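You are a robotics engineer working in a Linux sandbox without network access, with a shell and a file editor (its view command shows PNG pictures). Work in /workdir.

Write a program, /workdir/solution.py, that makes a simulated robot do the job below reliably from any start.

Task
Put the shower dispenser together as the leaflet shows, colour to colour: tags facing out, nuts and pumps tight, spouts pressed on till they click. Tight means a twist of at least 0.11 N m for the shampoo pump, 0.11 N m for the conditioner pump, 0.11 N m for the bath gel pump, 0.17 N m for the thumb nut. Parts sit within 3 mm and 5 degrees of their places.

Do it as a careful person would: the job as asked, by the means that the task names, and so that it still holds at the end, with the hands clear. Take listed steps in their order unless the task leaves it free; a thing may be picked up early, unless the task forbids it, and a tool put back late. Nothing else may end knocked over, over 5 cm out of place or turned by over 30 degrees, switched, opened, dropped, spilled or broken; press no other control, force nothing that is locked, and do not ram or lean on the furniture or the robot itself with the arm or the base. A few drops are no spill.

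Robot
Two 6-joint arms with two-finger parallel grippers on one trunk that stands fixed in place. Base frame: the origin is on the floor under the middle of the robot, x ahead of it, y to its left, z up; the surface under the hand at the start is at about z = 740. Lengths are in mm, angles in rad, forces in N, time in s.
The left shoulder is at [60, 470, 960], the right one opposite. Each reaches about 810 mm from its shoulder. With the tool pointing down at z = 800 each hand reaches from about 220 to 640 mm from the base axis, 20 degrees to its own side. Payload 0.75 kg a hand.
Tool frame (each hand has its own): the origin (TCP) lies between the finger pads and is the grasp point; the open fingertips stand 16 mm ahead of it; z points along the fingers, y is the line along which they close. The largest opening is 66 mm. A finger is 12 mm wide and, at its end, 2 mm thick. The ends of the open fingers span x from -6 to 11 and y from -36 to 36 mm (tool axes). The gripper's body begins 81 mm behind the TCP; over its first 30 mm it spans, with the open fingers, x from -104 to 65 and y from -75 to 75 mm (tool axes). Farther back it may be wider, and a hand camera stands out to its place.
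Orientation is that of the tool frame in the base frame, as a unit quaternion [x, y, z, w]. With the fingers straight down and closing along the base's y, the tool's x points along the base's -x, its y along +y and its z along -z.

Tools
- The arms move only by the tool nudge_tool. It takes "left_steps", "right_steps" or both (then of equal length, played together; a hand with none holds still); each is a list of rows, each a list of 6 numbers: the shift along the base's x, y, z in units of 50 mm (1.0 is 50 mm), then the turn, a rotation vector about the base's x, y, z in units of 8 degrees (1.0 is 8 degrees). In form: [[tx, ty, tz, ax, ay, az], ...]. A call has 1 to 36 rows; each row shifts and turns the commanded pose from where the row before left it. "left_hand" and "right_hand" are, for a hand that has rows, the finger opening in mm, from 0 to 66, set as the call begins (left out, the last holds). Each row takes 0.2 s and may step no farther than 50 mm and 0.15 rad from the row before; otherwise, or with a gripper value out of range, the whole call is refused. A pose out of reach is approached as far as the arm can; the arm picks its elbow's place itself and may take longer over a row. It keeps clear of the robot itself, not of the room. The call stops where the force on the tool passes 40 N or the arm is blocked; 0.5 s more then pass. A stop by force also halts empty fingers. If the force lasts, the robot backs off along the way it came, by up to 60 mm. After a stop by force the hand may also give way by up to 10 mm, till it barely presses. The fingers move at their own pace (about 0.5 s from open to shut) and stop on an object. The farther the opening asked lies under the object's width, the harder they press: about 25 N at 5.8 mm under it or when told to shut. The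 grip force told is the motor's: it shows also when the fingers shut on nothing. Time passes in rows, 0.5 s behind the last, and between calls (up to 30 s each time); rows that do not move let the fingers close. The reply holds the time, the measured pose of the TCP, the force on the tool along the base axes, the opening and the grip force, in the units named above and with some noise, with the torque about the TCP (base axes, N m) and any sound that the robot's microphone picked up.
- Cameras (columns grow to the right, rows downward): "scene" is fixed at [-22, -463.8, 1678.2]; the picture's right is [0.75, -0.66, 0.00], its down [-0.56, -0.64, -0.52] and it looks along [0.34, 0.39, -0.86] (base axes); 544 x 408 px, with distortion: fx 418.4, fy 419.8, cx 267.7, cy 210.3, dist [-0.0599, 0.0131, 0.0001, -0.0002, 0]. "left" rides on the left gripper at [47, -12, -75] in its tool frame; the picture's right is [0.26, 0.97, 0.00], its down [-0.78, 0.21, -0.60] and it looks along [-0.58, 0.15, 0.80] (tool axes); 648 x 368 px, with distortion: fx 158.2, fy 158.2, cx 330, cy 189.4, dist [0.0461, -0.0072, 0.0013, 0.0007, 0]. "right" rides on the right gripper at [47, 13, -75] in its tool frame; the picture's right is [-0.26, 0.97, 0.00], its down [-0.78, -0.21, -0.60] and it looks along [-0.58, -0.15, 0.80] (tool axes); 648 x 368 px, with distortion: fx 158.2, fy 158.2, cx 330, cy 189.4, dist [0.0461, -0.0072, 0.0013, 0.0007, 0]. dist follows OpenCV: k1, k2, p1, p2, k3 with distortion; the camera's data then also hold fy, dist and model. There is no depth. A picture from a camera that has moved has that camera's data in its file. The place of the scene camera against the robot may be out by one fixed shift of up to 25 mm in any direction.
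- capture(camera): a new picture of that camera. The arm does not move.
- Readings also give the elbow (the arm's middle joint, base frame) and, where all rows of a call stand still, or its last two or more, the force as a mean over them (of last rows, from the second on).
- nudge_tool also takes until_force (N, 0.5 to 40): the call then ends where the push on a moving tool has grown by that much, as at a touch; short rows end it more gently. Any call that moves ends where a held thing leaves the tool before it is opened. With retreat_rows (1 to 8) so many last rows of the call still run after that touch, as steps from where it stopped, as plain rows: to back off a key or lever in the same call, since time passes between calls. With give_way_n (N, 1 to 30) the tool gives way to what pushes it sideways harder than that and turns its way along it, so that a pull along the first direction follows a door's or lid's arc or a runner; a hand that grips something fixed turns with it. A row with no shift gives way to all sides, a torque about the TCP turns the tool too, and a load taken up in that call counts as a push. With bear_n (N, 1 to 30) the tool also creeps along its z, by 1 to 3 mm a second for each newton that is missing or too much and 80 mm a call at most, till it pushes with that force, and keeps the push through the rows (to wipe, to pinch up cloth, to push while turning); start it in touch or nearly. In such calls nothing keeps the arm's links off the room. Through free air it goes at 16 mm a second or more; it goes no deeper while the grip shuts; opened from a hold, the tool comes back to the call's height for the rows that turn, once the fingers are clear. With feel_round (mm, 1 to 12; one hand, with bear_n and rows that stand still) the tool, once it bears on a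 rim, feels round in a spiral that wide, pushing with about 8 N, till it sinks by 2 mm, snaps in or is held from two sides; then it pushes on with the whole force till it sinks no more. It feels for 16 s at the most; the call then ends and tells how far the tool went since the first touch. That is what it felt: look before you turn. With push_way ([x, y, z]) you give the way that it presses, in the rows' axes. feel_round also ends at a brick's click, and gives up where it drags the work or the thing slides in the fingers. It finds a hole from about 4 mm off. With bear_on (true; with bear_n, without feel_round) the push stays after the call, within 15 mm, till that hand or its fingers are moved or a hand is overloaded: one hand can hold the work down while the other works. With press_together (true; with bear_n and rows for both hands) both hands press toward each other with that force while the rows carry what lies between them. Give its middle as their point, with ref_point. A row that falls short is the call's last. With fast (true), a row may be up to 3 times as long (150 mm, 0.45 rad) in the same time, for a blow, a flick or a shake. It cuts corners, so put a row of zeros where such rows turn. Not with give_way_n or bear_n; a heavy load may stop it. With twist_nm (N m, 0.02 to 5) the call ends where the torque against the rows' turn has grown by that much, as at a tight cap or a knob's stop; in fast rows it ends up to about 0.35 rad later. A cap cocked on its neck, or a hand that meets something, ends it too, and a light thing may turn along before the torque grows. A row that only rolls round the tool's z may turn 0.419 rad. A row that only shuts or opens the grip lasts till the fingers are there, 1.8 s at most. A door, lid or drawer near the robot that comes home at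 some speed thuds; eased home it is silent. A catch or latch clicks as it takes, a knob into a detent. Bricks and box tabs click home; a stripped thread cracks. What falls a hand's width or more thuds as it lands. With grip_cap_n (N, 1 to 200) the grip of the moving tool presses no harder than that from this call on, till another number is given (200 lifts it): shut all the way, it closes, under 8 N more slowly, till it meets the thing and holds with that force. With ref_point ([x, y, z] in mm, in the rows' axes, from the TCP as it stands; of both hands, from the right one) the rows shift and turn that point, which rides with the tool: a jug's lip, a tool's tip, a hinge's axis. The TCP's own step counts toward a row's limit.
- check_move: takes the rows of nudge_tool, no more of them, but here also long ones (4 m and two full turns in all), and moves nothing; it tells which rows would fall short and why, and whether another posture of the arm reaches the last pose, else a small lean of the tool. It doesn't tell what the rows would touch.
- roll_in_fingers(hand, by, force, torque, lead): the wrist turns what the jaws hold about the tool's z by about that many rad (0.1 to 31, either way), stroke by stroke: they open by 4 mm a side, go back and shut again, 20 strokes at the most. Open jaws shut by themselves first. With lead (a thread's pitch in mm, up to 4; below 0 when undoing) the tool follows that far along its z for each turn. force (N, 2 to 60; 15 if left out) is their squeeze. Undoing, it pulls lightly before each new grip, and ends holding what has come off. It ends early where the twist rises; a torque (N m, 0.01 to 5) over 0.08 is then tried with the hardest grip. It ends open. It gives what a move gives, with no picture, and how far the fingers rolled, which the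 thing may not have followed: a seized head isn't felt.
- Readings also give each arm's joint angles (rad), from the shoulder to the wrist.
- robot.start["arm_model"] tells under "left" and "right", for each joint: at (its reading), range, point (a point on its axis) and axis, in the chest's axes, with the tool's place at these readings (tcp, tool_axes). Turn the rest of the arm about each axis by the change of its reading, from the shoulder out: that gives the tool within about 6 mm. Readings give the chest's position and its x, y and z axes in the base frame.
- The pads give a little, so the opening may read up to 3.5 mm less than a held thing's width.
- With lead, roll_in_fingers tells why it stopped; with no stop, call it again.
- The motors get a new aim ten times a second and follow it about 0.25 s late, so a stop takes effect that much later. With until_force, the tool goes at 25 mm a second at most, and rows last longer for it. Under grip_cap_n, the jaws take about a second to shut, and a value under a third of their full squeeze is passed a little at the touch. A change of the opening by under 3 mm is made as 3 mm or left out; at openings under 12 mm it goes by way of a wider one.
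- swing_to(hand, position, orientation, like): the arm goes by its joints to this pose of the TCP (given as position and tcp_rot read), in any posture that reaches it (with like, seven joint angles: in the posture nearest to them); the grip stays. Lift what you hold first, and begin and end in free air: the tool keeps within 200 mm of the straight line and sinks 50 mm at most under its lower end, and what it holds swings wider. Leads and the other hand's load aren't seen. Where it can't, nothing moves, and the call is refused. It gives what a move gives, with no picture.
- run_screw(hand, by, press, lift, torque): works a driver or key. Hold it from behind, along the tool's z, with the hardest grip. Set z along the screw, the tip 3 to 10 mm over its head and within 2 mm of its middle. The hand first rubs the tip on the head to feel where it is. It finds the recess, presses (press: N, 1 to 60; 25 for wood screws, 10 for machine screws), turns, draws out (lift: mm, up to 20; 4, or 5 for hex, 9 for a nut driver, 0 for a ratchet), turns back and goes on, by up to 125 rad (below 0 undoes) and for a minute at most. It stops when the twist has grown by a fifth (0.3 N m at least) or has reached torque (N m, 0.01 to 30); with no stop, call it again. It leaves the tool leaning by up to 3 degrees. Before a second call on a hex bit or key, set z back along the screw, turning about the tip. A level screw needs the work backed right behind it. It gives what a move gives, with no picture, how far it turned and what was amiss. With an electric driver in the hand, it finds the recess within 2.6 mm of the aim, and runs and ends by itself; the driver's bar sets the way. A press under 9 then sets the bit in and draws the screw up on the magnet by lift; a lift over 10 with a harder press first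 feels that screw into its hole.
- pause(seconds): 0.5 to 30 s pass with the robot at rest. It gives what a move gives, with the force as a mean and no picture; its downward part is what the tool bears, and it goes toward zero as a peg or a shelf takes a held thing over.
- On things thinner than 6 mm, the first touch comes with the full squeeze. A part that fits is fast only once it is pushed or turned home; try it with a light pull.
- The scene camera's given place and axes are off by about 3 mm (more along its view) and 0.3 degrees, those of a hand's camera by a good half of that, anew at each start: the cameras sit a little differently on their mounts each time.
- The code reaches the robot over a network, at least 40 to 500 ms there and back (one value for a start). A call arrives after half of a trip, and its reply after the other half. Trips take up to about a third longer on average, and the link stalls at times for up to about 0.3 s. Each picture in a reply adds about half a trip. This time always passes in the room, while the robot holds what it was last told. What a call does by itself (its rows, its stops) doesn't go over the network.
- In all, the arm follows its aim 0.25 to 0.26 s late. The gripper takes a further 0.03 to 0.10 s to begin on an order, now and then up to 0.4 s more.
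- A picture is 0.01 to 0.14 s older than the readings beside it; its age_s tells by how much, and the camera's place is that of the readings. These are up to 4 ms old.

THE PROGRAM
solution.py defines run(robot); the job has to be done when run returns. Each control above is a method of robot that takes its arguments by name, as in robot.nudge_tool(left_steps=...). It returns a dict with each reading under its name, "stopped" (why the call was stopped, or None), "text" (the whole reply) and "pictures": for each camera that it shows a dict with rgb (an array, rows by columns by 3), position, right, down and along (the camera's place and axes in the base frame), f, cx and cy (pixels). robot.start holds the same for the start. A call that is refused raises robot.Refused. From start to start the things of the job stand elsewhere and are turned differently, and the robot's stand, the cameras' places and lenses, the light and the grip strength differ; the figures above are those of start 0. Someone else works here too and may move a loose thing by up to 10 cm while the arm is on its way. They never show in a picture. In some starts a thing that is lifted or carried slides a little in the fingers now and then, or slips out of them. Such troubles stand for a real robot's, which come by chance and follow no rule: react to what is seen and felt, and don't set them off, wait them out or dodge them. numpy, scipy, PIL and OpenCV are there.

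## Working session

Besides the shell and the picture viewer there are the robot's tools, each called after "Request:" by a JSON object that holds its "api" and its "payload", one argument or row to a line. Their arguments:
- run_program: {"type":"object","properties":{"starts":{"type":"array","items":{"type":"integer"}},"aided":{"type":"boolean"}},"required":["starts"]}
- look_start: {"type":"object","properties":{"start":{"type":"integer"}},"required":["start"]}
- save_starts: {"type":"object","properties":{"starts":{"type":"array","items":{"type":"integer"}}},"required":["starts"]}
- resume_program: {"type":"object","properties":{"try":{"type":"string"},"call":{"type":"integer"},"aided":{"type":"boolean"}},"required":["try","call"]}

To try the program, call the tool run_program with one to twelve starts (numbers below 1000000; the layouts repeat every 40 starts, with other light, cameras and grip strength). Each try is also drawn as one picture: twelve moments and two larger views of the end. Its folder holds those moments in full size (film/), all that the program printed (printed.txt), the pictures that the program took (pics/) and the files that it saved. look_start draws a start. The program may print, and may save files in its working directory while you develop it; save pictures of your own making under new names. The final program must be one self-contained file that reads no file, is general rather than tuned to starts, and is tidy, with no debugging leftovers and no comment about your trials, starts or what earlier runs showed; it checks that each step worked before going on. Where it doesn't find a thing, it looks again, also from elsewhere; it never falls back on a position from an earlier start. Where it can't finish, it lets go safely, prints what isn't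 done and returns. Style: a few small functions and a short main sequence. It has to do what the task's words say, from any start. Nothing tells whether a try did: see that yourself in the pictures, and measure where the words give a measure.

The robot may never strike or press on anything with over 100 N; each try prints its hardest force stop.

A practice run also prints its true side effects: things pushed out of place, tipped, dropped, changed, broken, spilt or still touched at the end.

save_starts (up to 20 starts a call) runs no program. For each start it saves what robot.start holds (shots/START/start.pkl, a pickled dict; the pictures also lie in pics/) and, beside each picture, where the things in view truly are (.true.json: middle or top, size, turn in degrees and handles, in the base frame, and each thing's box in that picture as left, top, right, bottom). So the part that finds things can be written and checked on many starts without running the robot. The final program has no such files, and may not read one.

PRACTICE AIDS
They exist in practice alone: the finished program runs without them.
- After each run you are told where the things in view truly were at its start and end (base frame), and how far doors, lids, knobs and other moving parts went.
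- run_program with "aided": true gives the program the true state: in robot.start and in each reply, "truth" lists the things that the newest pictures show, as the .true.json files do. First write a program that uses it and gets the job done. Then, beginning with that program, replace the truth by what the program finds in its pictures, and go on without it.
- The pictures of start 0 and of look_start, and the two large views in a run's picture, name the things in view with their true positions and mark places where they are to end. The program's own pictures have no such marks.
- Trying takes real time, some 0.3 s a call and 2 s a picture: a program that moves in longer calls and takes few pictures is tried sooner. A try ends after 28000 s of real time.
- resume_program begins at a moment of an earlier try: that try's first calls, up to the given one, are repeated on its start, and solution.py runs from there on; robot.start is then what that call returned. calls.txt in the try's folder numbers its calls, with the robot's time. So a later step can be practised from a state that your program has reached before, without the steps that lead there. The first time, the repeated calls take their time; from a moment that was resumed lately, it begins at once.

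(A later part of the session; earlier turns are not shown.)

View /workdir/view/a.png

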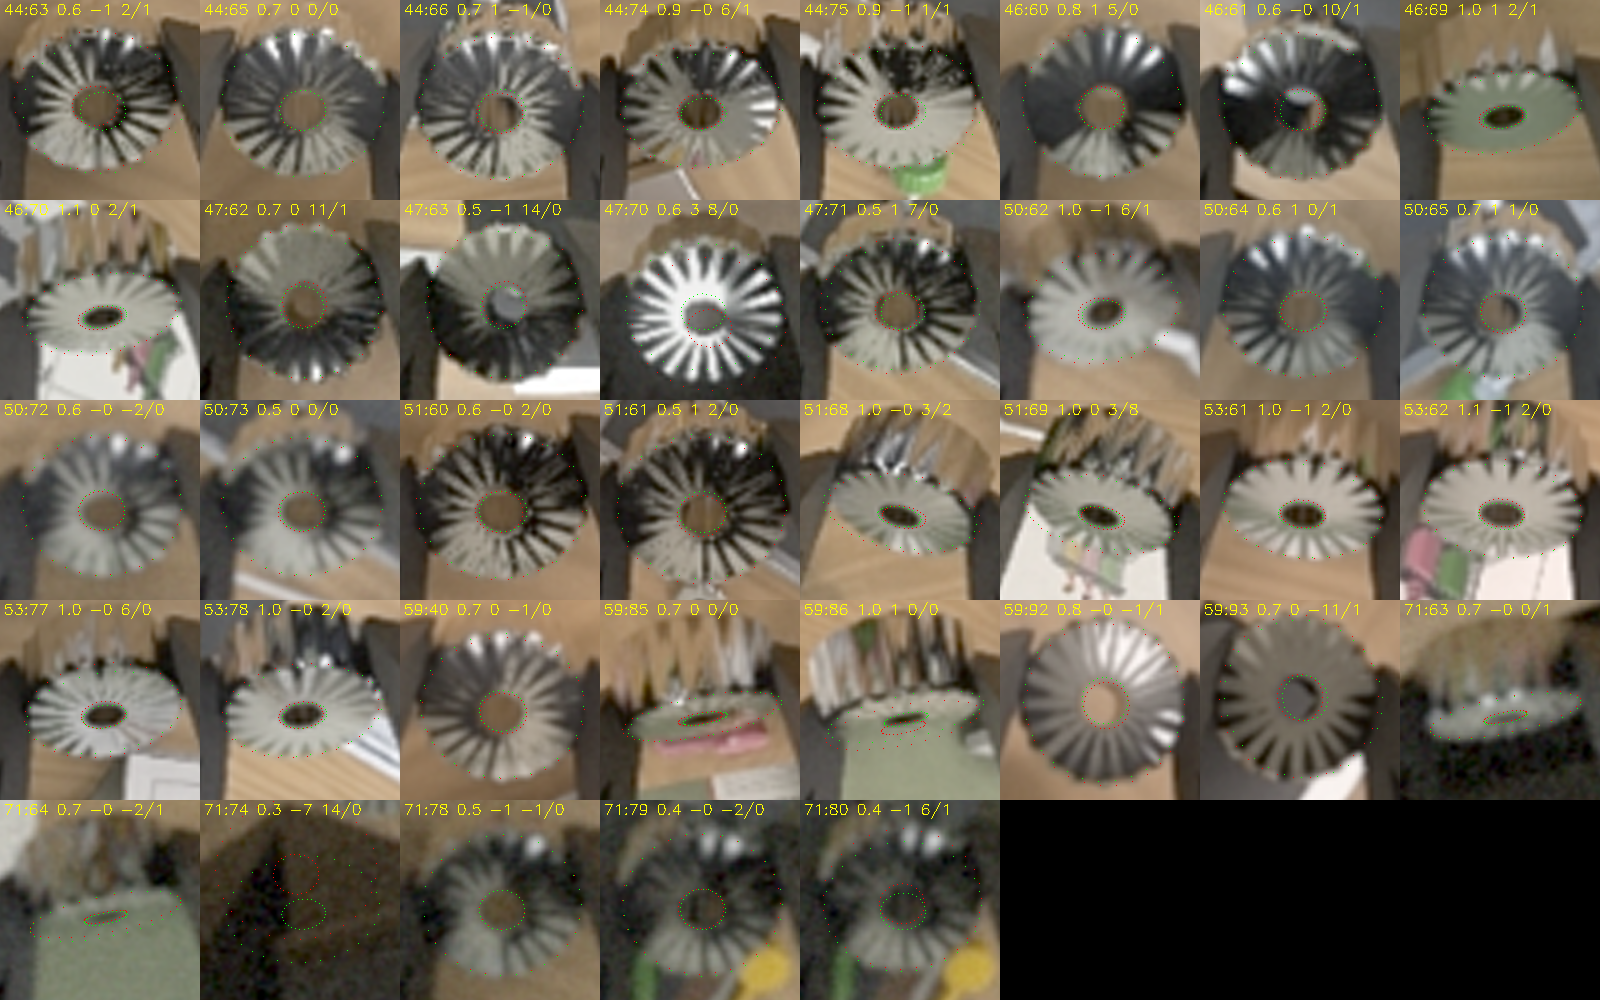

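```bash
cd /workdir; wc -l src/[a-h]_*.py; cat src/a_kin.py src/b_models.py
```

```text
   140 src/a_kin.py
   278 src/b_models.py
   303 src/c_vision.py
   257 src/d_arm.py
   373 src/e_plan.py
   231 src/f_bench.py
   532 src/g_job.py
  2114 total
import numpy as np
import cv2
from collections import namedtuple
from contextlib import suppress
from functools import lru_cache
from heapq import heapify, heappop, heappush
from itertools import islice, product
from operator import itemgetter
from numpy.linalg import inv, norm
from scipy.spatial import ConvexHull, cKDTree
from scipy.spatial.transform import Rotation
from notes import note  # DEV

# ---------------------------------------------------------------- poses

TABLE = 740.0
DEG = np.pi / 180
UP = np.array([0.0, 0.0, 1.0])
UNITS = np.array([1, 1, 1, DEG, DEG, DEG])  # DEV


def unit(v):
    return v / (norm(v, axis=-1, keepdims=True) + 1e-12)


def shift(x=0.0, y=0.0, z=0.0):
    m = np.eye(4)
    m[:3, 3] = x, y, z
    return m


def turn(axis, angle):
    """A turn about the x (0), y (1) or z (2) axis."""
    i, j = (axis + 1) % 3, (axis + 2) % 3
    m = np.eye(4)
    m[i, i] = m[j, j] = np.cos(angle)
    m[j, i] = np.sin(angle)
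    m[i, j] = -m[j, i]
    return m


def pose_of(six):
    """The pose given by a shift and a rotation vector."""
    m = shift(*six[:3])
    m[:3, :3] = cv2.Rodrigues(np.array(six[3:], float))[0]
    return m


def six_of(pose):
    return np.r_[pose[:3, 3], Rotation.from_matrix(pose[:3, :3]).as_rotvec()]


def gap(a, b):
    """Shift and rotation vector, in base axes, that lead from pose a to pose b."""
    return np.r_[b[:3, 3] - a[:3, 3], Rotation.from_matrix(b[:3, :3] @ a[:3, :3].T).as_rotvec()]


def moved(pose, six):
    m = pose_of(six)
    m[:3, :3] = m[:3, :3] @ pose[:3, :3]
    m[:3, 3] += pose[:3, 3]
    return m


def line(start, goal, step):
    way = gap(start, goal)
    n = int(max(norm(way[:3]), norm(way[3:]) * 300) / step) + 1
    return [moved(start, way * k / n) for k in range(1, n + 1)]


def apply(pose, points):
    return np.asarray(points, float) @ pose[:3, :3].T + pose[:3, 3]


def on_table(x, y, yaw, z=0.0):
    return shift(x, y, TABLE + z) @ turn(2, yaw)


def yaw_of(pose):
    return np.arctan2(pose[1, 0], pose[0, 0])


def tilt_of(pose):
    return np.arccos(np.clip(pose[2, 2], -1, 1))


def tool_down(yaw=0.0, lean=0.0, way=None):
    """Fingers down, the camera looking toward `yaw`, the fingers leaning out toward `way`."""
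    way = yaw if way is None else way
    return turn(2, way) @ turn(1, -lean) @ turn(2, yaw - way) @ turn(1, np.pi)


# ---------------------------------------------------------------- arm kinematics

SHOULDER = {"left": np.array([60.0, 470.0, 960.0]), "right": np.array([60.0, -470.0, 960.0])}
UPPER, CRANK, FOREARM, HAND = np.hypot(59.55, 300), np.arctan2(59.55, 300), 300.0, 199.8
JOINT_LOW = np.array([-3.054, -1.815, CRANK + 0.17, -3.054, 0.17, -3.054])
JOINT_HIGH = np.array([3.054, 1.2217, 2.75, 3.054, 2.199, 3.054])
JOINT_AXIS = (2, 1, 1, 2, 1, 2)
LINK = (np.eye(4), np.eye(4), shift(59.55, 0, 300), shift(z=FOREARM), np.eye(4), np.eye(4))


def frames(side, q):
    """The frame behind each of the six joints, then that of the tool."""
    out = [shift(*SHOULDER[side])]
    for link, axis, angle in zip(LINK, JOINT_AXIS, q):
        out.append(out[-1] @ link @ turn(axis, angle))
    return np.array(out[1:] + [out[-1] @ shift(z=HAND)])


def forward(side, q):
    return frames(side, q)[-1]


def inverse(side, tool):
    """Joint angles, elbow up, for a tool pose; None where it is too far."""
    wrist = tool[:3, 3] - tool[:3, 2] * HAND - SHOULDER[side]
    cos = (wrist @ wrist - UPPER ** 2 - FOREARM ** 2) / (2 * UPPER * FOREARM)
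    if abs(cos) > 1:
        return None
    bend = np.arccos(cos)
    swing = np.arctan2(wrist[1], wrist[0])
    rise = np.arctan2(norm(wrist[:2]), wrist[2]) - np.arctan2(FOREARM * np.sin(bend), UPPER + FOREARM * cos)
    w = (turn(2, swing) @ turn(1, rise + bend)).T @ tool
    return np.array([swing, rise - CRANK, bend + CRANK, np.arctan2(w[1, 2], w[0, 2]),
                     np.arccos(np.clip(w[2, 2], -1, 1)), np.arctan2(w[2, 1], -w[2, 0])])


def jacobian(side, q):
    f = frames(side, q)
    axes = f[range(6), :3, JOINT_AXIS]
    return np.r_[np.cross(axes, f[6, :3, 3] - f[:6, :3, 3]).T, axes.T]


def weight_torque(q):
    """About what the arm's own weight puts on each joint (N m)."""
    sin, cos = np.sin([q[1] + q[2], q[3], q[4]]), np.cos([q[1] + q[2], q[3], q[4]])
    elbow = 3.75 * sin[0] + 0.9 * (sin[0] * cos[2] + cos[0] * cos[1] * sin[2])
    return np.array([0, elbow + 6.12 * np.sin(q[1] + CRANK), elbow, -0.9 * sin[0] * sin[1] * sin[2],
                     0.9 * (cos[0] * sin[2] + sin[0] * cos[1] * cos[2]), 0])
from a_kin import *  # DEV

# ---------------------------------------------------------------- shapes of the parts


class Model:
    """A thing made of convex pieces, each given as (material, corner points)."""

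    def __init__(self, pieces, step=2.0):
        self.pieces, self.corners = pieces, np.vstack([corners for _, corners in pieces])
        self.material = np.array([material for material, _ in pieces] + ["none"])
        planes, samples = [], []
        for k, (_, corners) in enumerate(pieces):
            hull = ConvexHull(corners)
            faces = hull.equations
            planes.append(np.unique(faces.round(4) + 0.0, axis=0))
            for (f, j), g in np.ndenumerate(hull.neighbors):
                if g > f and faces[f, :3] @ faces[g, :3] < 0.9995:
                    a, b = corners[np.delete(hull.simplices[f], j)]
                    n = max(1, round(norm(b - a) / step))
                    samples += [(k, *(a + (b - a) * (i + 0.5) / n), *unit(b - a), *faces[f], *faces[g]) for i in range(n)]
        self.first = np.cumsum([0] + [len(p) for p in planes[:-1]])
        self.planes = np.vstack(planes)
        piece, self.points, self.tangent, self.face1, self.face2 = np.split(np.array(samples), [1, 4, 7, 11], 1)
        self.piece = piece[:, 0].astype(int)
        self.centre = (self.points.min(0) + self.points.max(0)) / 2
        self.radius = norm(self.points - self.centre, axis=1).max() + step

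    def cast(self, eye, rays):
        """How far each ray goes before it meets the thing, and the piece that it meets (-1: none)."""
        slope = (rays @ self.planes[:, :3].T).astype(np.float32)
        slope[slope == 0] = 1e-9
        t = -(self.planes @ np.r_[eye, 1]).astype(np.float32) / slope
        enter = np.maximum.reduceat(np.where(slope < 0, t, 0), self.first, 1)
        leave = np.minimum.reduceat(np.where(slope > 0, t, np.inf), self.first, 1)
        enter[enter > leave] = np.inf
        depth = enter.min(1)
        return depth, np.where(np.isfinite(depth), enter.argmin(1), -1)

    def outline(self, eye, clear=0.012):
        """The samples where, seen from `eye`, a material ends; their outward directions; the material."""
        e = np.r_[eye, 1]
        i = np.flatnonzero((self.face1 @ e) * (self.face2 @ e) < 0)
        reach, rays = norm(self.points[i] - eye, axis=1), unit(self.points[i] - eye)
        out = unit(np.cross(self.tangent[i], rays))
        out *= np.sign(np.sum(out * (self.face1[i, :3] + self.face2[i, :3]), 1))[:, None]
        (d0, inner), (d1, outer), (_, beyond) = (self.cast(eye, rays + out * s) for s in (-3e-4, 3e-4, clear))
        own, of = self.material[self.piece[i]], self.material
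        ok = ((of[inner] == own) & ((inner == self.piece[i]) | (d0 > reach - 1)) & (of[outer] != own)
              & (of[beyond] == of[outer]) & (d1 > reach - 1.5) & (own != "unseen"))
        return i[ok], out[ok], own[ok]


def box(x0, x1, y0, y1, z0, z1):
    return np.array(list(product((x0, x1), (y0, y1), (z0, z1))), float)


def lathe(profile, x=0.0, y=0.0, sides=24):
    a = np.arange(sides) * 2 * np.pi / sides
    return np.vstack([np.c_[x + r * np.cos(a), y + r * np.sin(a), np.full(sides, z)] for r, z in profile])


def round_square(half, radius, z):
    return [((half - radius + radius * np.cos(a)) * sx, (half - radius + radius * np.sin(a)) * sy, z)
            for sx, sy, a in product((1, -1), (1, -1), np.linspace(0, np.pi / 2, 4))]


PITCH, POST, ROW, CLIP = 75.0, 128.0, 5.0, -46.3
BAY = {"green": -PITCH, "pink": 0.0, "yellow": PITCH}


def holder_shape():
    pieces = [("steel", box(-144.6, 144.6, -55, 54.6, 7.6, 7.9)), ("steel", box(-144.6, 144.6, 51.3, 54.6, 7.9, 84.8))]
    for x, s in product(BAY.values(), (-1, 1)):
        pieces += [("black", box(x - 26.7, x + 26.7, ROW + s * 23.8, ROW + s * 26.7, 7.9, 27.7)),
                   ("black", box(x + s * 23.8, x + s * 26.7, ROW - 26.7, ROW + 26.7, 7.9, 27.7)),
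                   ("black", box(x + s * 25.6, x + s * 28.9, CLIP - 5.9, CLIP + 5.9, 7.9, 22))]
        pieces += [("black", box(x + s * 20.1, x + s * 28.9, CLIP + t * 3, CLIP + t * 5.9, 7.9, 22)) for t in (-1, 1)]
    for x in (-POST, POST):
        pieces += [("bright", lathe([(6.6, 8), (6.6, 121.7)], x, ROW, 16)), ("unseen", lathe([(3, 121.7), (3, 138)], x, ROW, 8))]
    return pieces


def refill_shape(colour):
    body = round_square(21.6, 9.6, 0.5) + round_square(22.8, 9.6, 3) + round_square(22.8, 9.6, 104) + round_square(15.6, 12.6, 111.2)
    return [(colour, np.array(body)), (colour, lathe([(11.8, 111.2), (11.8, 137.2)]))]


def tag_shape(colour):
    return [(colour, np.r_[box(-25, 25, -2, 2, 1.8, 31.7), box(-23.2, 23.2, -2, 2, 0, 33.5)])]


def plate_shape():
    return ([("slate", box(-142, 142, -21.9, 21.9, 0, 6))]
            + [("bright", lathe([(13.9, 6), (13.9, 6.1)], x)) for x in BAY.values()]
            + [("black", lathe([(3.9, 6), (3.9, 6.1)], x, sides=12)) for x in (-POST, POST)])


def nut_shape():
    return [("steel", lathe([(11.9, 10.2), (11.9, 11.5)])), ("black", lathe([(3.4, 11.6), (3.4, 11.7)], sides=12))]


def pump_shape(colour):
    """The origin is the middle of the collar's lower rim."""
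    white = ([(6.7, 17.6), (6.7, 26)], [(3, 26), (3, 35.2)], [(5.2, 0), (5.2, -17.5), (2, -25.8)], [(2, -25.8), (2, -108)])
    return [(colour, lathe([(16.1, 0), (16.1, 16), (14.8, 17.6)]))] + [("white", lathe(p, sides=12)) for p in white]


def spout_shape(colour):
    root, bend, mouth = (apply(shift(0, -y, z) @ turn(0, tilt * DEG), lathe([(r, 0)], sides=8))
                         for r, y, z, tilt in ((3.3, 10, 15.8, 90), (2.8, 32.8, 15.8, 90), (2.5, 36.4, 12.2, 135)))
    return [(colour, lathe([(11.4, 0.3), (11.9, 19), (11.4, 20)])), (colour, np.r_[root, bend]), (colour, np.r_[bend, mouth])]


@lru_cache(None)
def fingers(opening):
    pieces = []
    for s in (-1, 1):
        wedge = np.r_[box(-2.2, 8.4, 0.3, 2.1, 15.2, 15.2), box(20.2, 20.2, 7.3, 29.2, -45, -45), box(-29.7, -29.7, 8.5, 26.9, -57.4, -57.4)]
        knuckle = lathe([(10, 7.3), (10, 26.9)], 16.4, -50, 12)[:, [0, 2, 1]]
        for corners in (wedge, knuckle, box(-18.9, 18.3, 7.3, 26.9, -81, -56)):
            pieces.append(("black", (corners + [0, opening / 2, 0]) * [1, s, 1]))
    return Model(pieces, 1.0)


def spins(count):
    return [turn(2, 2 * np.pi * k / count) for k in range(count)]


PADS = shift(1.5, 0, 9)


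def grips(point, width, yaws, leans, cost=0.0):
    """Ways to hold a part at a point: (cost, pose of the tool in the part's frame, width held)."""
    return [(cost, shift(*point) @ tool_down(yaw * DEG, lean * DEG) @ inv(PADS), width)
            for yaw, lean in product(yaws, range(-leans, leans + 1, 8))]


class Thing:
    """Something on the table.

    solids: upright blocks (x0, x1, y0, y1, z0, z1, r), grown sideways by r, that the hands keep off.
    grips, alike: how it can be held, and which turns leave it the same.
    askew: by how many degrees a hand may lean sideways, since the shutting fingers will tilt it.
    rests: how it can lie on the table, the usual way first; rock: how far it may be tilted from that.
    place: where it belongs, in the holder's frame; thread, pitch: how far and how fast it screws down to there.
    ledges: the heights above its seat at which it can catch on its way in; feel: how far round to feel for the opening.
    firm: a grip on less than this width will only do for moving it about the table.
    swing: by about what angle it may swing between the pads.
    """

    solids, grips, alike, rests, rock, step = (), (), spins(1), spins(1), 0.01, 1.2
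    askew, firm, ledges, feel, swing, thread, pitch = (), 0, (), 3.0, 0.0, 0.0, 0.0

    def __init__(self, name, place=None, *colour):
        self.name, self.place, self.model = name, place, Model(self.shape(*colour), self.step)
        self.pose, self.last_seen, self.seat, self.turned, self.done, self.not_at = None, None, None, 0.0, False, []

    def whole_turn(self):
        return 2 * np.pi * self.thread / self.pitch

    def turned_like(self, pose, other):
        """Of the poses that look the same as this one, that which is nearest to the other."""
        angle, step = yaw_of(inv(pose) @ other), 2 * np.pi / len(self.alike)
        return pose @ turn(2, angle if step < 1 else step * round(angle / step))

    def top(self, pose):
        return (self.model.corners @ pose[2, :3]).max() + pose[2, 3]

    def bottom(self, pose):
        return (self.model.corners @ pose[2, :3]).min(initial=0) + pose[2, 3]


class Holder(Thing):
    shape, step = staticmethod(holder_shape), 2.5
    solids = ([(-145, 145, -55, 55, 0, 8, 0), (-145, 145, 51, 55, 0, 86, 0)]
              + [(x, x, ROW, ROW, 0, z, r) for x in (-POST, POST) for z, r in ((122, 6.5), (138, 3))]
              + [(x + d - 4.5, x + d + 4.5, CLIP - 6, CLIP + 6, 0, 22, 0) for x in BAY.values() for d in (-24.5, 24.5)])
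    grips = (sum((grips((x, ROW, 18), 4, (90, 270), 48) for x in (-100, -25, 25, 100)), [])
             + sum((grips((x, -20, 18), 4, (0, 180), 48) for x in BAY.values()), [])
             + sum((grips((x, ROW, z), 13, range(0, 360, 20), 56, z / 20) for x in (-POST, POST) for z in (35, 65)), [])
             + sum((grips((x, 53, 60), 4, (0, 180), 48, 4) for x in (-120, 0, 120)), []))


class Dispenser:
    """The room that the holder takes up once the parts are on it."""

    solids = [*Holder.solids, (-142, 142, -19, 29, 0, 139, 0), (-POST + 36, POST - 36, -12, 22, 0, 178, 0)]


class Tag(Thing):
    shape = staticmethod(tag_shape)
    solids, ledges, feel, rock = [(-25, 25, -2.5, 2.5, 0, 34, 0)], [14.0], 2.2, 0.03
    rests = [shift(z=5), shift(), shift(z=2) @ turn(0, -90 * DEG)]
    grips = grips((0, 0, 26), 5, (0, 180), 64) + grips((0, 0, 27), 50, (90, 270), 96, 1)
    flips = [np.eye(4)] + [shift(z=16.75) @ turn(axis, np.pi) @ shift(z=-16.75) for axis in range(3)]

    def turned_like(self, pose, other):
        return min((pose @ flip for flip in self.flips), key=lambda pose: norm(gap(pose, other)[3:]))


class Refill(Thing):
    shape = staticmethod(refill_shape)
    solids, alike, ledges = [(-14, 14, -14, 14, 0, 110, 9), (0, 0, 0, 0, 0, 138, 12.5)], spins(4), [20.0]
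    firm, rests = 46, [shift(), shift(z=22.8) @ turn(1, 90 * DEG)]
    grips = grips((0, 0, 95), 46, range(0, 360, 90), 88) + grips((0, 0, 127), 24, range(0, 360, 15), 56, 4)


class Plate(Thing):
    shape = staticmethod(plate_shape)
    solids, alike, ledges, rests = [(-142, 142, -22, 22, 0, 6, 0)], spins(2), [24.0], [shift(z=12), shift()]
    swing = 0.15
    grips = grips((0, 0, 3), 44, (0, 180), 48) + sum((grips((x, 0, 4.5), 50, (90, 270), 32, 4) for x in (-PITCH / 2, PITCH / 2)), [])


class Nut(Thing):
    shape = staticmethod(nut_shape)
    solids, alike, ledges = [(0, 0, 0, 0, 0, 12, 12.5)], spins(18), [5.0]
    thread, pitch, twists, hold = 6.0, 1.0, (0.13, 0.23), (12, 24)
    grips = grips((0, 0, 8.5), 24, range(0, 360, 20), 48)
    askew = (-12, 12)


class Pump(Thing):
    shape = staticmethod(pump_shape)
    solids = [(0, 0, 0, 0, z0, z1, r) for z0, z1, r in ((0, 17, 16.5), (-22, 26, 7), (-110, 36, 3))]
    alike, ledges, rests, rock = spins(24), [116.0, 9.0], [shift(z=16) @ turn(1, 85 * DEG)], 0.08
    thread, pitch, twists, hold = 6.0, 3.0, (0.11, 0.17), (11, 33)
    firm, feel, swing = 33, 5.0, 0.2
    grips = (sum((grips((0, 0, 8.5), 33, {roll, -roll, 180 + roll, 180 - roll}, 136, roll / 14) for roll in (0, 10, 20, 28)), [])
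             + sum((grips((0, 0, z), 4, (-30, -15, 0, 15, 30, 150, 165, 180, 195, 210), 136, 5 - z / 40) for z in (-35, -55, -75, -95)), []))


class Spout(Thing):
    shape = staticmethod(spout_shape)
    solids, ledges = [(0, 0, 0, 0, 0, 20, 12.5), (-3.5, 3.5, -38, 0, 10, 19, 0)], [9.0]
    rests = [shift()] + [shift(z=11.7) @ turn(1, way * DEG) @ turn(2, way * DEG / 6) for way in (90, -90)]
    grips = grips((0, 0, 11), 24, (90, 270), 88) + grips((0, 0, 11), 24, (50, 70, 110, 130, 230, 250, 290, 310), 56, 0.7)
    askew = (-22, -11, 11, 22)


class Fixture(Thing):
    """Something that is only in the way."""

    material, step, alike = "white", 4.0, spins(2)

    def shape(self):
        return [(self.material, lathe([(r, block[4]), (r, block[5])]) if r else box(*block)) for *block, r in self.solids]


class PumpStand(Fixture):
    solids = [(-85, 85, -35, 35, 0, 4, 0), (-85, 85, -20, 20, 116, 120, 0), (-85, -81, -20, 20, 4, 116, 0), (81, 85, -20, 20, 4, 116, 0)]
    grips = (sum((grips((x, 0, 117), 40, (0, 180), 48, abs(x) / 50) for x in (-60, 0, 60)), [])
             + sum((grips((x, y, 35), 4, (90, 270), 56, 3) for x in (-83, 83) for y in (-8, 8)), []))
    first_pose = None


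class TagStand(Fixture):
    material, solids = "steel", [(-110, 110, -20, 20, 0, 5, 0), (-110, 110, -8, 8, 5, 14, 0)]


class PlateRest(Fixture):
    solids = [(x, x + 10, y0, y1, 0, z, 0) for x in (-45, 35) for y0, y1, z in ((-30, 30, 12), (-30, -24, 20), (24, 30, 20))]


class Roll(Fixture):
    solids, alike = [(0, 0, 0, 0, 0, 230, 56)], spins(24)


class Leaflet(Fixture):
    material, alike = "steel", spins(1)
    solids = [(-211, 211, z * 0.49 - 2, 195, 0, z + 20, 0) for z in range(0, 261, 19)]

    def shape(self):
        return [(self.material, apply(turn(0, -26 * DEG), box(-210, 210, 0, 2, 0, 297)))]


HOLDER = Model(holder_shape(), 2.5)  # DEV
```

```bash
cd /workdir; cat src/c_vision.py
```

```text
from b_models import *  # DEV

# ---------------------------------------------------------------- fitting shapes to pictures


class Picture:
    """One picture, with the camera's pose as it was given and the things known to stand in the way."""

    def __init__(self, data):
        self.rgb = np.ascontiguousarray(data["rgb"], np.uint8)
        self.size = np.array(self.rgb.shape[1::-1])
        self.focal = np.array([data["f"], data.get("fy", data["f"])])
        self.centre = np.array([data["cx"], data["cy"]]) - 0.5
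        self.dist = np.array(data.get("dist", np.zeros(5)), float)
        u, _, v = np.linalg.svd(np.array([data["right"], data["down"], data["along"]], float).T)
        self.given = shift(*data["position"])
        self.given[:3, :3] = u @ v
        self.screens = []

    def pixels(self, points):
        """Where points of the camera's frame show."""
        z = np.maximum(points[..., 2], 1e-3)
        x, y = points[..., 0] / z, points[..., 1] / z
        r = np.minimum(x * x + y * y, 6.5)
        k1, k2, p1, p2 = self.dist[:4]
        g = 1 + k1 * r + k2 * r * r
        xy = np.stack([x * g + 2 * p1 * x * y + p2 * (r + 2 * x * x), y * g + p1 * (r + 2 * y * y) + 2 * p2 * x * y], -1)
        return np.clip(xy * self.focal + self.centre, -9e3, 9e3)

    def rays(self, pixels):
        xy = ((np.asarray(pixels, float) - self.centre) / self.focal).reshape(-1, 1, 2)
        xy = cv2.undistortPointsIter(xy, np.eye(3), self.dist, None, None, (3, 30, 1e-8))[:, 0]
        return unit(np.c_[xy, np.ones(len(xy))])

    def shows(self, points, screens=None, border=3):
        """Which points of the camera's frame are in the picture and not hidden."""
        uv = self.pixels(points)
        ok = (points[:, 2] > 10) & np.all((uv > border) & (uv < self.size - 1 - border), 1)
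        reach, rays = norm(points, axis=1), unit(points)
        for model, pose in self.screens if screens is None else screens:
            near = ok & (norm(np.cross(rays, apply(pose, model.centre)), axis=1) < model.radius)
            if near.any():
                ok[near] = model.cast(inv(pose)[:3, 3], rays[near] @ pose[:3, :3])[0] > reach[near] - 1
        return ok


@lru_cache(4)
def smoothed(picture):
    """The picture a little blurred: as it is, and in linear light."""
    levels = np.linspace(0, 1, 256, dtype=np.float32)
    return [cv2.GaussianBlur(cv2.LUT(picture.rgb, 255 * levels ** power), (0, 0), 0.6) for power in (1, 2.2)]


def sample(image, pixels):
    return cv2.remap(image, pixels.astype(np.float32), None, cv2.INTER_LINEAR, borderMode=cv2.BORDER_REPLICATE)


HUE = {"green": (-0.7, 1.6, -0.9), "pink": (0.7, -1.6, 0.9), "yellow": (0.2, 0.75, -2.7)}


def likeness(colours, material):
    """For rows of colours taken across an edge: a number that falls where the material ends."""
    r, g, b = np.moveaxis(colours, -1, 0)
    light = r + g + b + 15
    level = light.mean(-1, keepdims=True)
    if material == "black":
        return -light / level
    if material == "white":
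        return 3 * b / level
    if material == "bright":
        return -np.cumsum(norm(np.diff(colours, axis=-2, prepend=colours[..., :1, :]), axis=-1), -1) / level
    return {"green": 2 * (g - r), "pink": 2 * (r + b - 2 * g), "yellow": r + g - 2 * b}.get(material, 3 * (b - r)) / light


def visible_outline(picture, model, pose, screens=None):
    """Outline of a model at `pose` in the camera's frame: its points, pixels, normals and materials."""
    i, out, material = model.outline(inv(pose)[:3, 3])
    points, out = apply(pose, model.points[i]), out @ pose[:3, :3].T
    uv = picture.pixels(points)
    along = unit(picture.pixels(points + model.tangent[i] @ pose[:3, :3].T * 0.1) - uv)
    normal = along[:, ::-1] * [1, -1]
    normal *= np.sign(np.sum(normal * (picture.pixels(points + out * 0.1) - uv), 1))[:, None]
    keep = np.unique(np.c_[(uv / 1.5).round(), normal.round()], axis=0, return_index=True)[1]
    aside = out * norm(points, axis=1)[:, None] * 2 / picture.focal[0]
    for s in (-1, 1):
        keep = keep[picture.shows((points + s * aside)[keep], screens)]
    return model.points[i[keep]], uv[keep], normal[keep], material[keep]


def nearest_edges(picture, uv, normal, material, reach):
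    """Along each normal: how far off the best edge of that material lies, and how sure it is (0 to 1)."""
    steps = np.arange(-reach - 1.5, reach + 1.6, 0.5)
    line = uv[:, None] + normal[:, None] * steps[:, None]
    beside = (normal[:, ::-1] * [0.8, -0.8])[:, None]
    soft, linear = (sum(sample(image, line + s * beside) for s in (-1, 0, 1)) / 3 for image in smoothed(picture))
    like = np.zeros(soft.shape[:2])
    for m in set(material):
        like[material == m] = likeness(soft[material == m], m)
        if m in HUE:
            linear[material == m] += (linear[material == m] @ HUE[m])[..., None] * HUE[m]
    slope = norm(linear[:, 1:-3] - linear[:, 3:-1] + linear[:, :-4] - linear[:, 4:], axis=2)
    peak = (slope[:, 1:-1] >= slope[:, :-2]) & (slope[:, 1:-1] > slope[:, 2:])
    steps = steps[3:-3]
    score = np.where(peak, np.minimum(like[:, 1:-5] - like[:, 5:-1], 0.6), 0) * np.exp(-0.5 * (steps / reach) ** 2)
    row, best = np.arange(len(uv)), score.argmax(1)
    a, b, c = (slope[row, best + k] for k in range(3))
    offset = steps[best] + np.clip(0.25 * (a - c) / np.minimum(a - 2 * b + c, -1e-6), -0.25, 0.25)
    return offset, np.clip((score[row, best] - 0.04) / 0.12, 0, 1)


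class Fit:
    """The pose that lays a model's outline on the edges of one or more views.

    A view is (picture, pose of the reference frame in the camera's, screens); `spread` is how far
    the guess may be off along and about the axes of the frame `about`, by default its own.
    """

    def __init__(self, views, model, guess, spread, reaches=(6, 4, 3, 2), about=None):
        self.pose, self.share, self.count, self.information = guess, 0.0, 0, np.zeros((6, 6))
        about = guess if about is None else about
        inner, x, prior = inv(about) @ guess, np.zeros(6), np.diag(1 / np.square(spread))
        for reach in reaches:
            pairs, sure = [], []
            for picture, frame, screens in views:
                points, uv, normal, material = visible_outline(picture, model, frame @ about @ pose_of(x) @ inner, screens)
                if len(uv):
                    offset, weight = nearest_edges(picture, uv, normal, material, reach)
                    pairs.append((picture, frame @ about, apply(inner, points), uv + normal * offset[:, None], normal))
                    sure.extend(weight)
            self.shown = len(sure)
            if len(sure) < 8:
                return
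            for softness in (0.5, 0.35, 0.25):
                miss = self.misses(pairs, x + np.eye(7, 6) * 1e-4)
                miss, slopes = miss[6], (miss[:6] - miss[6]) / 1e-4
                weight = np.array(sure) / (1 + (miss / (reach * softness)) ** 2) * 2 / reach ** 2
                information = slopes * weight @ slopes.T
                x -= np.linalg.solve(information + prior, slopes @ (weight * miss) + prior @ x)
        hit = (np.array(sure) > 0) & (abs(self.misses(pairs, [x])[0]) < 1.2)
        self.pose, self.share, self.count, self.information = about @ pose_of(x) @ inner, hit.mean(), hit.sum(), information

    def worth(self):
        return self.count / (self.shown + 20)

    @staticmethod
    def misses(pairs, sixes):
        steps = np.array([pose_of(x) for x in sixes])
        out = []
        for picture, frame, points, edge, normal in pairs:
            poses = (frame @ steps).transpose(0, 2, 1)
            out.append(np.sum((picture.pixels(points @ poses[:, :3, :3] + poses[:, 3:, :3]) - edge) * normal, -1))
        return np.hstack(out)


def fit_on_table(views, thing, guess, off):
    """Fit a resting thing that may be `off` mm from the guess."""
    spread = [off, off, 1.5, thing.rock, thing.rock, off / thing.model.radius]
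    fit = Fit(views, thing.model, guess, spread, (7, 5, 4, 3, 2), shift(*guess[:3, 3]))
    fit.pose = thing.turned_like(fit.pose, guess)
    return fit


# ---------------------------------------------------------------- finding things by their colours

LEVELS = np.array([4, 11, 17, 24, 31, 50, 75, 100, 118, 160, 215])
WOOD = np.array([0.23, -0.35])
WHOLE_TABLE = (160, 920, -635, 650)


def ramp(values, none, full):
    return np.clip((values - none) / (full - none), 0, 1)


def colour_maps(picture):
    """For each material, how much each pixel looks like it (0 to 255), with the wood as white balance."""
    r, g, b = np.moveaxis(np.log(smoothed(picture)[0] + 8), -1, 0)
    red, blue, light = r - g, b - g, g - 4.8
    wood = np.hypot(red - WOOD[0], blue - WOOD[1]) < 0.12
    if wood.mean() > 0.03:
        red, blue, light = (c - np.float32(np.median(c[wood]) - w) for c, w in zip((red, blue, light), (*WOOD, 0)))
    grey = ramp(np.hypot(red, blue), 0.33, 0.18)
    maps = {"green": ramp(red, -0.1, -0.2) * ramp(blue, -0.15, -0.35), "pink": ramp(red + blue, 0.1, 0.28),
            "yellow": ramp(blue + 1.5 * red - 0.2 * light, -0.09, -0.22) * ramp(red, 0.04, 0.12), "steel": grey,
            "white": grey * ramp(light, -0.5, 0.1), "slate": grey * ramp(light, 0.4, -0.1), "black": grey * ramp(light, -0.4, -0.9)}
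    return {material: (image * 255).astype(np.uint8) for material, image in maps.items()}


def blot(picture, mask, points):
    """Clear the mask where the hull of some points of the camera's frame shows."""
    points = points[points[:, 2] > 0.3 * norm(points, axis=1)]
    if len(points):
        hull = cv2.convexHull(picture.pixels(points).round().astype(np.int32))
        cv2.polylines(cv2.fillConvexPoly(mask, hull, 0), [hull], True, 0, 4)


def spread_out(points, count):
    """Some of the points, as far apart as they can be."""
    chosen, far = [], np.full(len(points), np.inf)
    while len(chosen) < count and far.max() > 3:
        chosen.append(points[far.argmax()])
        far = np.minimum(far, norm(points - chosen[-1], axis=1))
    return chosen


def probes(model, rest):
    """For each material of a resting thing, points in and around it: (level, x and y, weight)."""
    rng, edge, out = np.random.default_rng(0), apply(rest, model.points), {}
    for material in sorted(set(model.material) - {"bright", "unseen", "none"}):
        own = model.material[model.piece] == material
        a = np.sort(rng.choice(np.flatnonzero(own), 6000))
        b = a[np.lexsort((rng.random(len(a)), model.piece[a]))]
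        inside = edge[a] + (edge[b] - edge[a]) * rng.uniform(0.05, 0.5, (len(a), 1))
        around = edge[a] + 7 * unit(rng.normal(size=inside.shape) * [1, 1, 0])
        around = around[cKDTree(np.r_[inside, edge[a]][:, :2]).query(around[:, :2])[0] > 5]
        depth = cKDTree(around[:, :2]).query(inside[:, :2])[0]
        for points, weight in ((inside[depth > 6.5], 1), (around, -1)):
            level = LEVELS[abs(points[:, 2:] - LEVELS).argmin(1)]
            chosen = spread_out(np.c_[points[:, :2], level][abs(points[:, 2] - level) < 3.6], 60)
            out.setdefault(material, []).extend((p[2], p[:2], weight / len(chosen)) for p in chosen)
    return out


class Finder:
    """Lays the colours of some pictures over the table, level by level, and scans them for a shape."""

    def __init__(self, pictures, cameras, area=WHOLE_TABLE):
        self.pictures, self.cameras, self.area = pictures, cameras, area
        self.maps = [colour_maps(p) for p in pictures]
        self.open = [{kind: np.full(p.size[::-1], 255, np.uint8) for kind in (*BAY, "grey", "high", "low")} for p in pictures]
        for picture, masks in zip(pictures, self.open):
            for (model, pose), kind in product(picture.screens, ("high", "low")):
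                for k in range(len(model.pieces)):
                    blot(picture, masks[kind], apply(pose, model.points[model.piece == k]))

    def rule_out(self, thing):
        """Let nothing else be found in the pixels that a known thing explains or hides."""
        for k, (material, _) in enumerate(thing.model.pieces):
            points = apply(thing.pose, thing.model.points[thing.model.piece == k])
            for picture, camera, masks in zip(self.pictures, self.cameras, self.open):
                blot(picture, masks.get(material, masks["grey"]), apply(inv(camera), points))
                blot(picture, masks["low"], apply(inv(camera), points[points[:, 2] > TABLE + 36]))

    def layer(self, material, level, cell, pad):
        """The share of the views that show the material, for each cell at that height."""
        x, y = (np.arange(low + (1.5 - pad) * cell, high + (pad + 4) * cell, 4 * cell) for low, high in (self.area[:2], self.area[2:]))
        grid = np.stack(np.meshgrid(x, y, TABLE + level, indexing="ij"), -1)[:, :, 0]
        total = np.zeros((2, 4 * len(x), 4 * len(y)), np.float32)
        for picture, camera, maps, masks in zip(self.pictures, self.cameras, self.maps, self.open):
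            points = apply(inv(camera), grid)
            weight = (points[..., 2] > 0.3 * norm(points, axis=-1)) * (300 / np.clip(norm(points, axis=-1), 200, 600)) ** 3
            uv, weight = (cv2.resize(a.astype(np.float32), None, fx=4, fy=4) for a in (picture.pixels(points), weight))
            weight *= cv2.remap(masks.get(material, masks["grey"]) & masks["low" if level < 36 else "high"], uv, None, cv2.INTER_NEAREST)
            total[0] += weight * cv2.remap(maps[material], uv, None, cv2.INTER_LINEAR)
            total[1] += weight
        return cv2.GaussianBlur(((total[0] / 255 + 3) / (total[1] + 10)) ** 2, (0, 0), 0.5)

    def scan(self, thing, rest, count=4):
        """The likeliest poses of a thing that rests in a given way, each with its score."""
        cell, spots = (3.0 if thing.model.radius < 80 else 6.0), probes(thing.model, rest)
        pad = int(max(norm(xy) for group in spots.values() for _, xy, _ in group) / cell) + 2
        layers = {(m, level): self.layer(m, level, cell, pad) for m in spots for level in {spot[0] for spot in spots[m]}}
        nx, ny = (int((high - low) / cell) for low, high in (self.area[:2], self.area[2:]))
        span = 2 * np.pi / (len(thing.alike) if abs(rest[2, 2]) > 0.9 else 1)
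        best, best_yaw = np.zeros((nx, ny), np.float32), np.zeros((nx, ny))
        for yaw in np.arange(0, span, 2 / pad):
            score, spin = 1, turn(2, yaw)[:2, :2] / cell
            for material, group in spots.items():
                match = np.zeros((nx, ny), np.float32)
                for level, xy, weight in group:
                    i, j = (spin @ xy + pad).round().astype(int)
                    cv2.scaleAdd(layers[material, level][i:i + nx, j:j + ny], weight, match, match)
                score = score * np.maximum(match if material == thing.model.material[0] else 0.4 + match, 0)
            best_yaw[score > best] = yaw
            best = np.maximum(best, score)
        found = []
        for _ in range(count):
            i, j = np.unravel_index(best.argmax(), best.shape)
            found.append((best[i, j], on_table(self.area[0] + i * cell, self.area[2] + j * cell, best_yaw[i, j]) @ rest))
            cv2.circle(best, (int(j), int(i)), 6, 0, -1)
        return found

    def check(self, thing, pose, others):
        """Fit a thing near a pose in the views that show it best."""
        views = []
        for picture, camera in zip(self.pictures, self.cameras):
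            points = apply(inv(camera) @ pose, thing.model.points[::len(thing.model.points) // 30])
            screens = picture.screens + [(other.model, inv(camera) @ other.pose) for other in others]
            shown = picture.shows(points, screens).mean() if picture.shows(points, []).mean() > 0.3 else 0
            views.append((shown ** 2 / norm(points, axis=1).mean(), (picture, inv(camera), screens)))
        views = [view for worth, view in sorted(views, key=lambda v: -v[0])[:3] if worth > 0]
        return fit_on_table(views, thing, pose, 6)

    def find(self, thing, rests, others, least):
        """The best pose for a thing at which that share of its outline is seen; None if there is none."""
        best = (0.03, None)
        for score, pose in sorted((c for rest in rests for c in self.scan(thing, rest)), key=lambda c: -c[0])[:8]:
            score *= 0.3 ** any(norm(gap(pose, wrong)[:2]) < 15 for wrong in thing.not_at)
            if score > best[0]:
                fit = self.check(thing, pose, others)
                if fit.share > least and score * fit.share ** 2 > best[0]:
                    best = (score * fit.share ** 2, fit.pose)
                    self.last = np.array([score, fit.share])  # DEV
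        return best[1]
```

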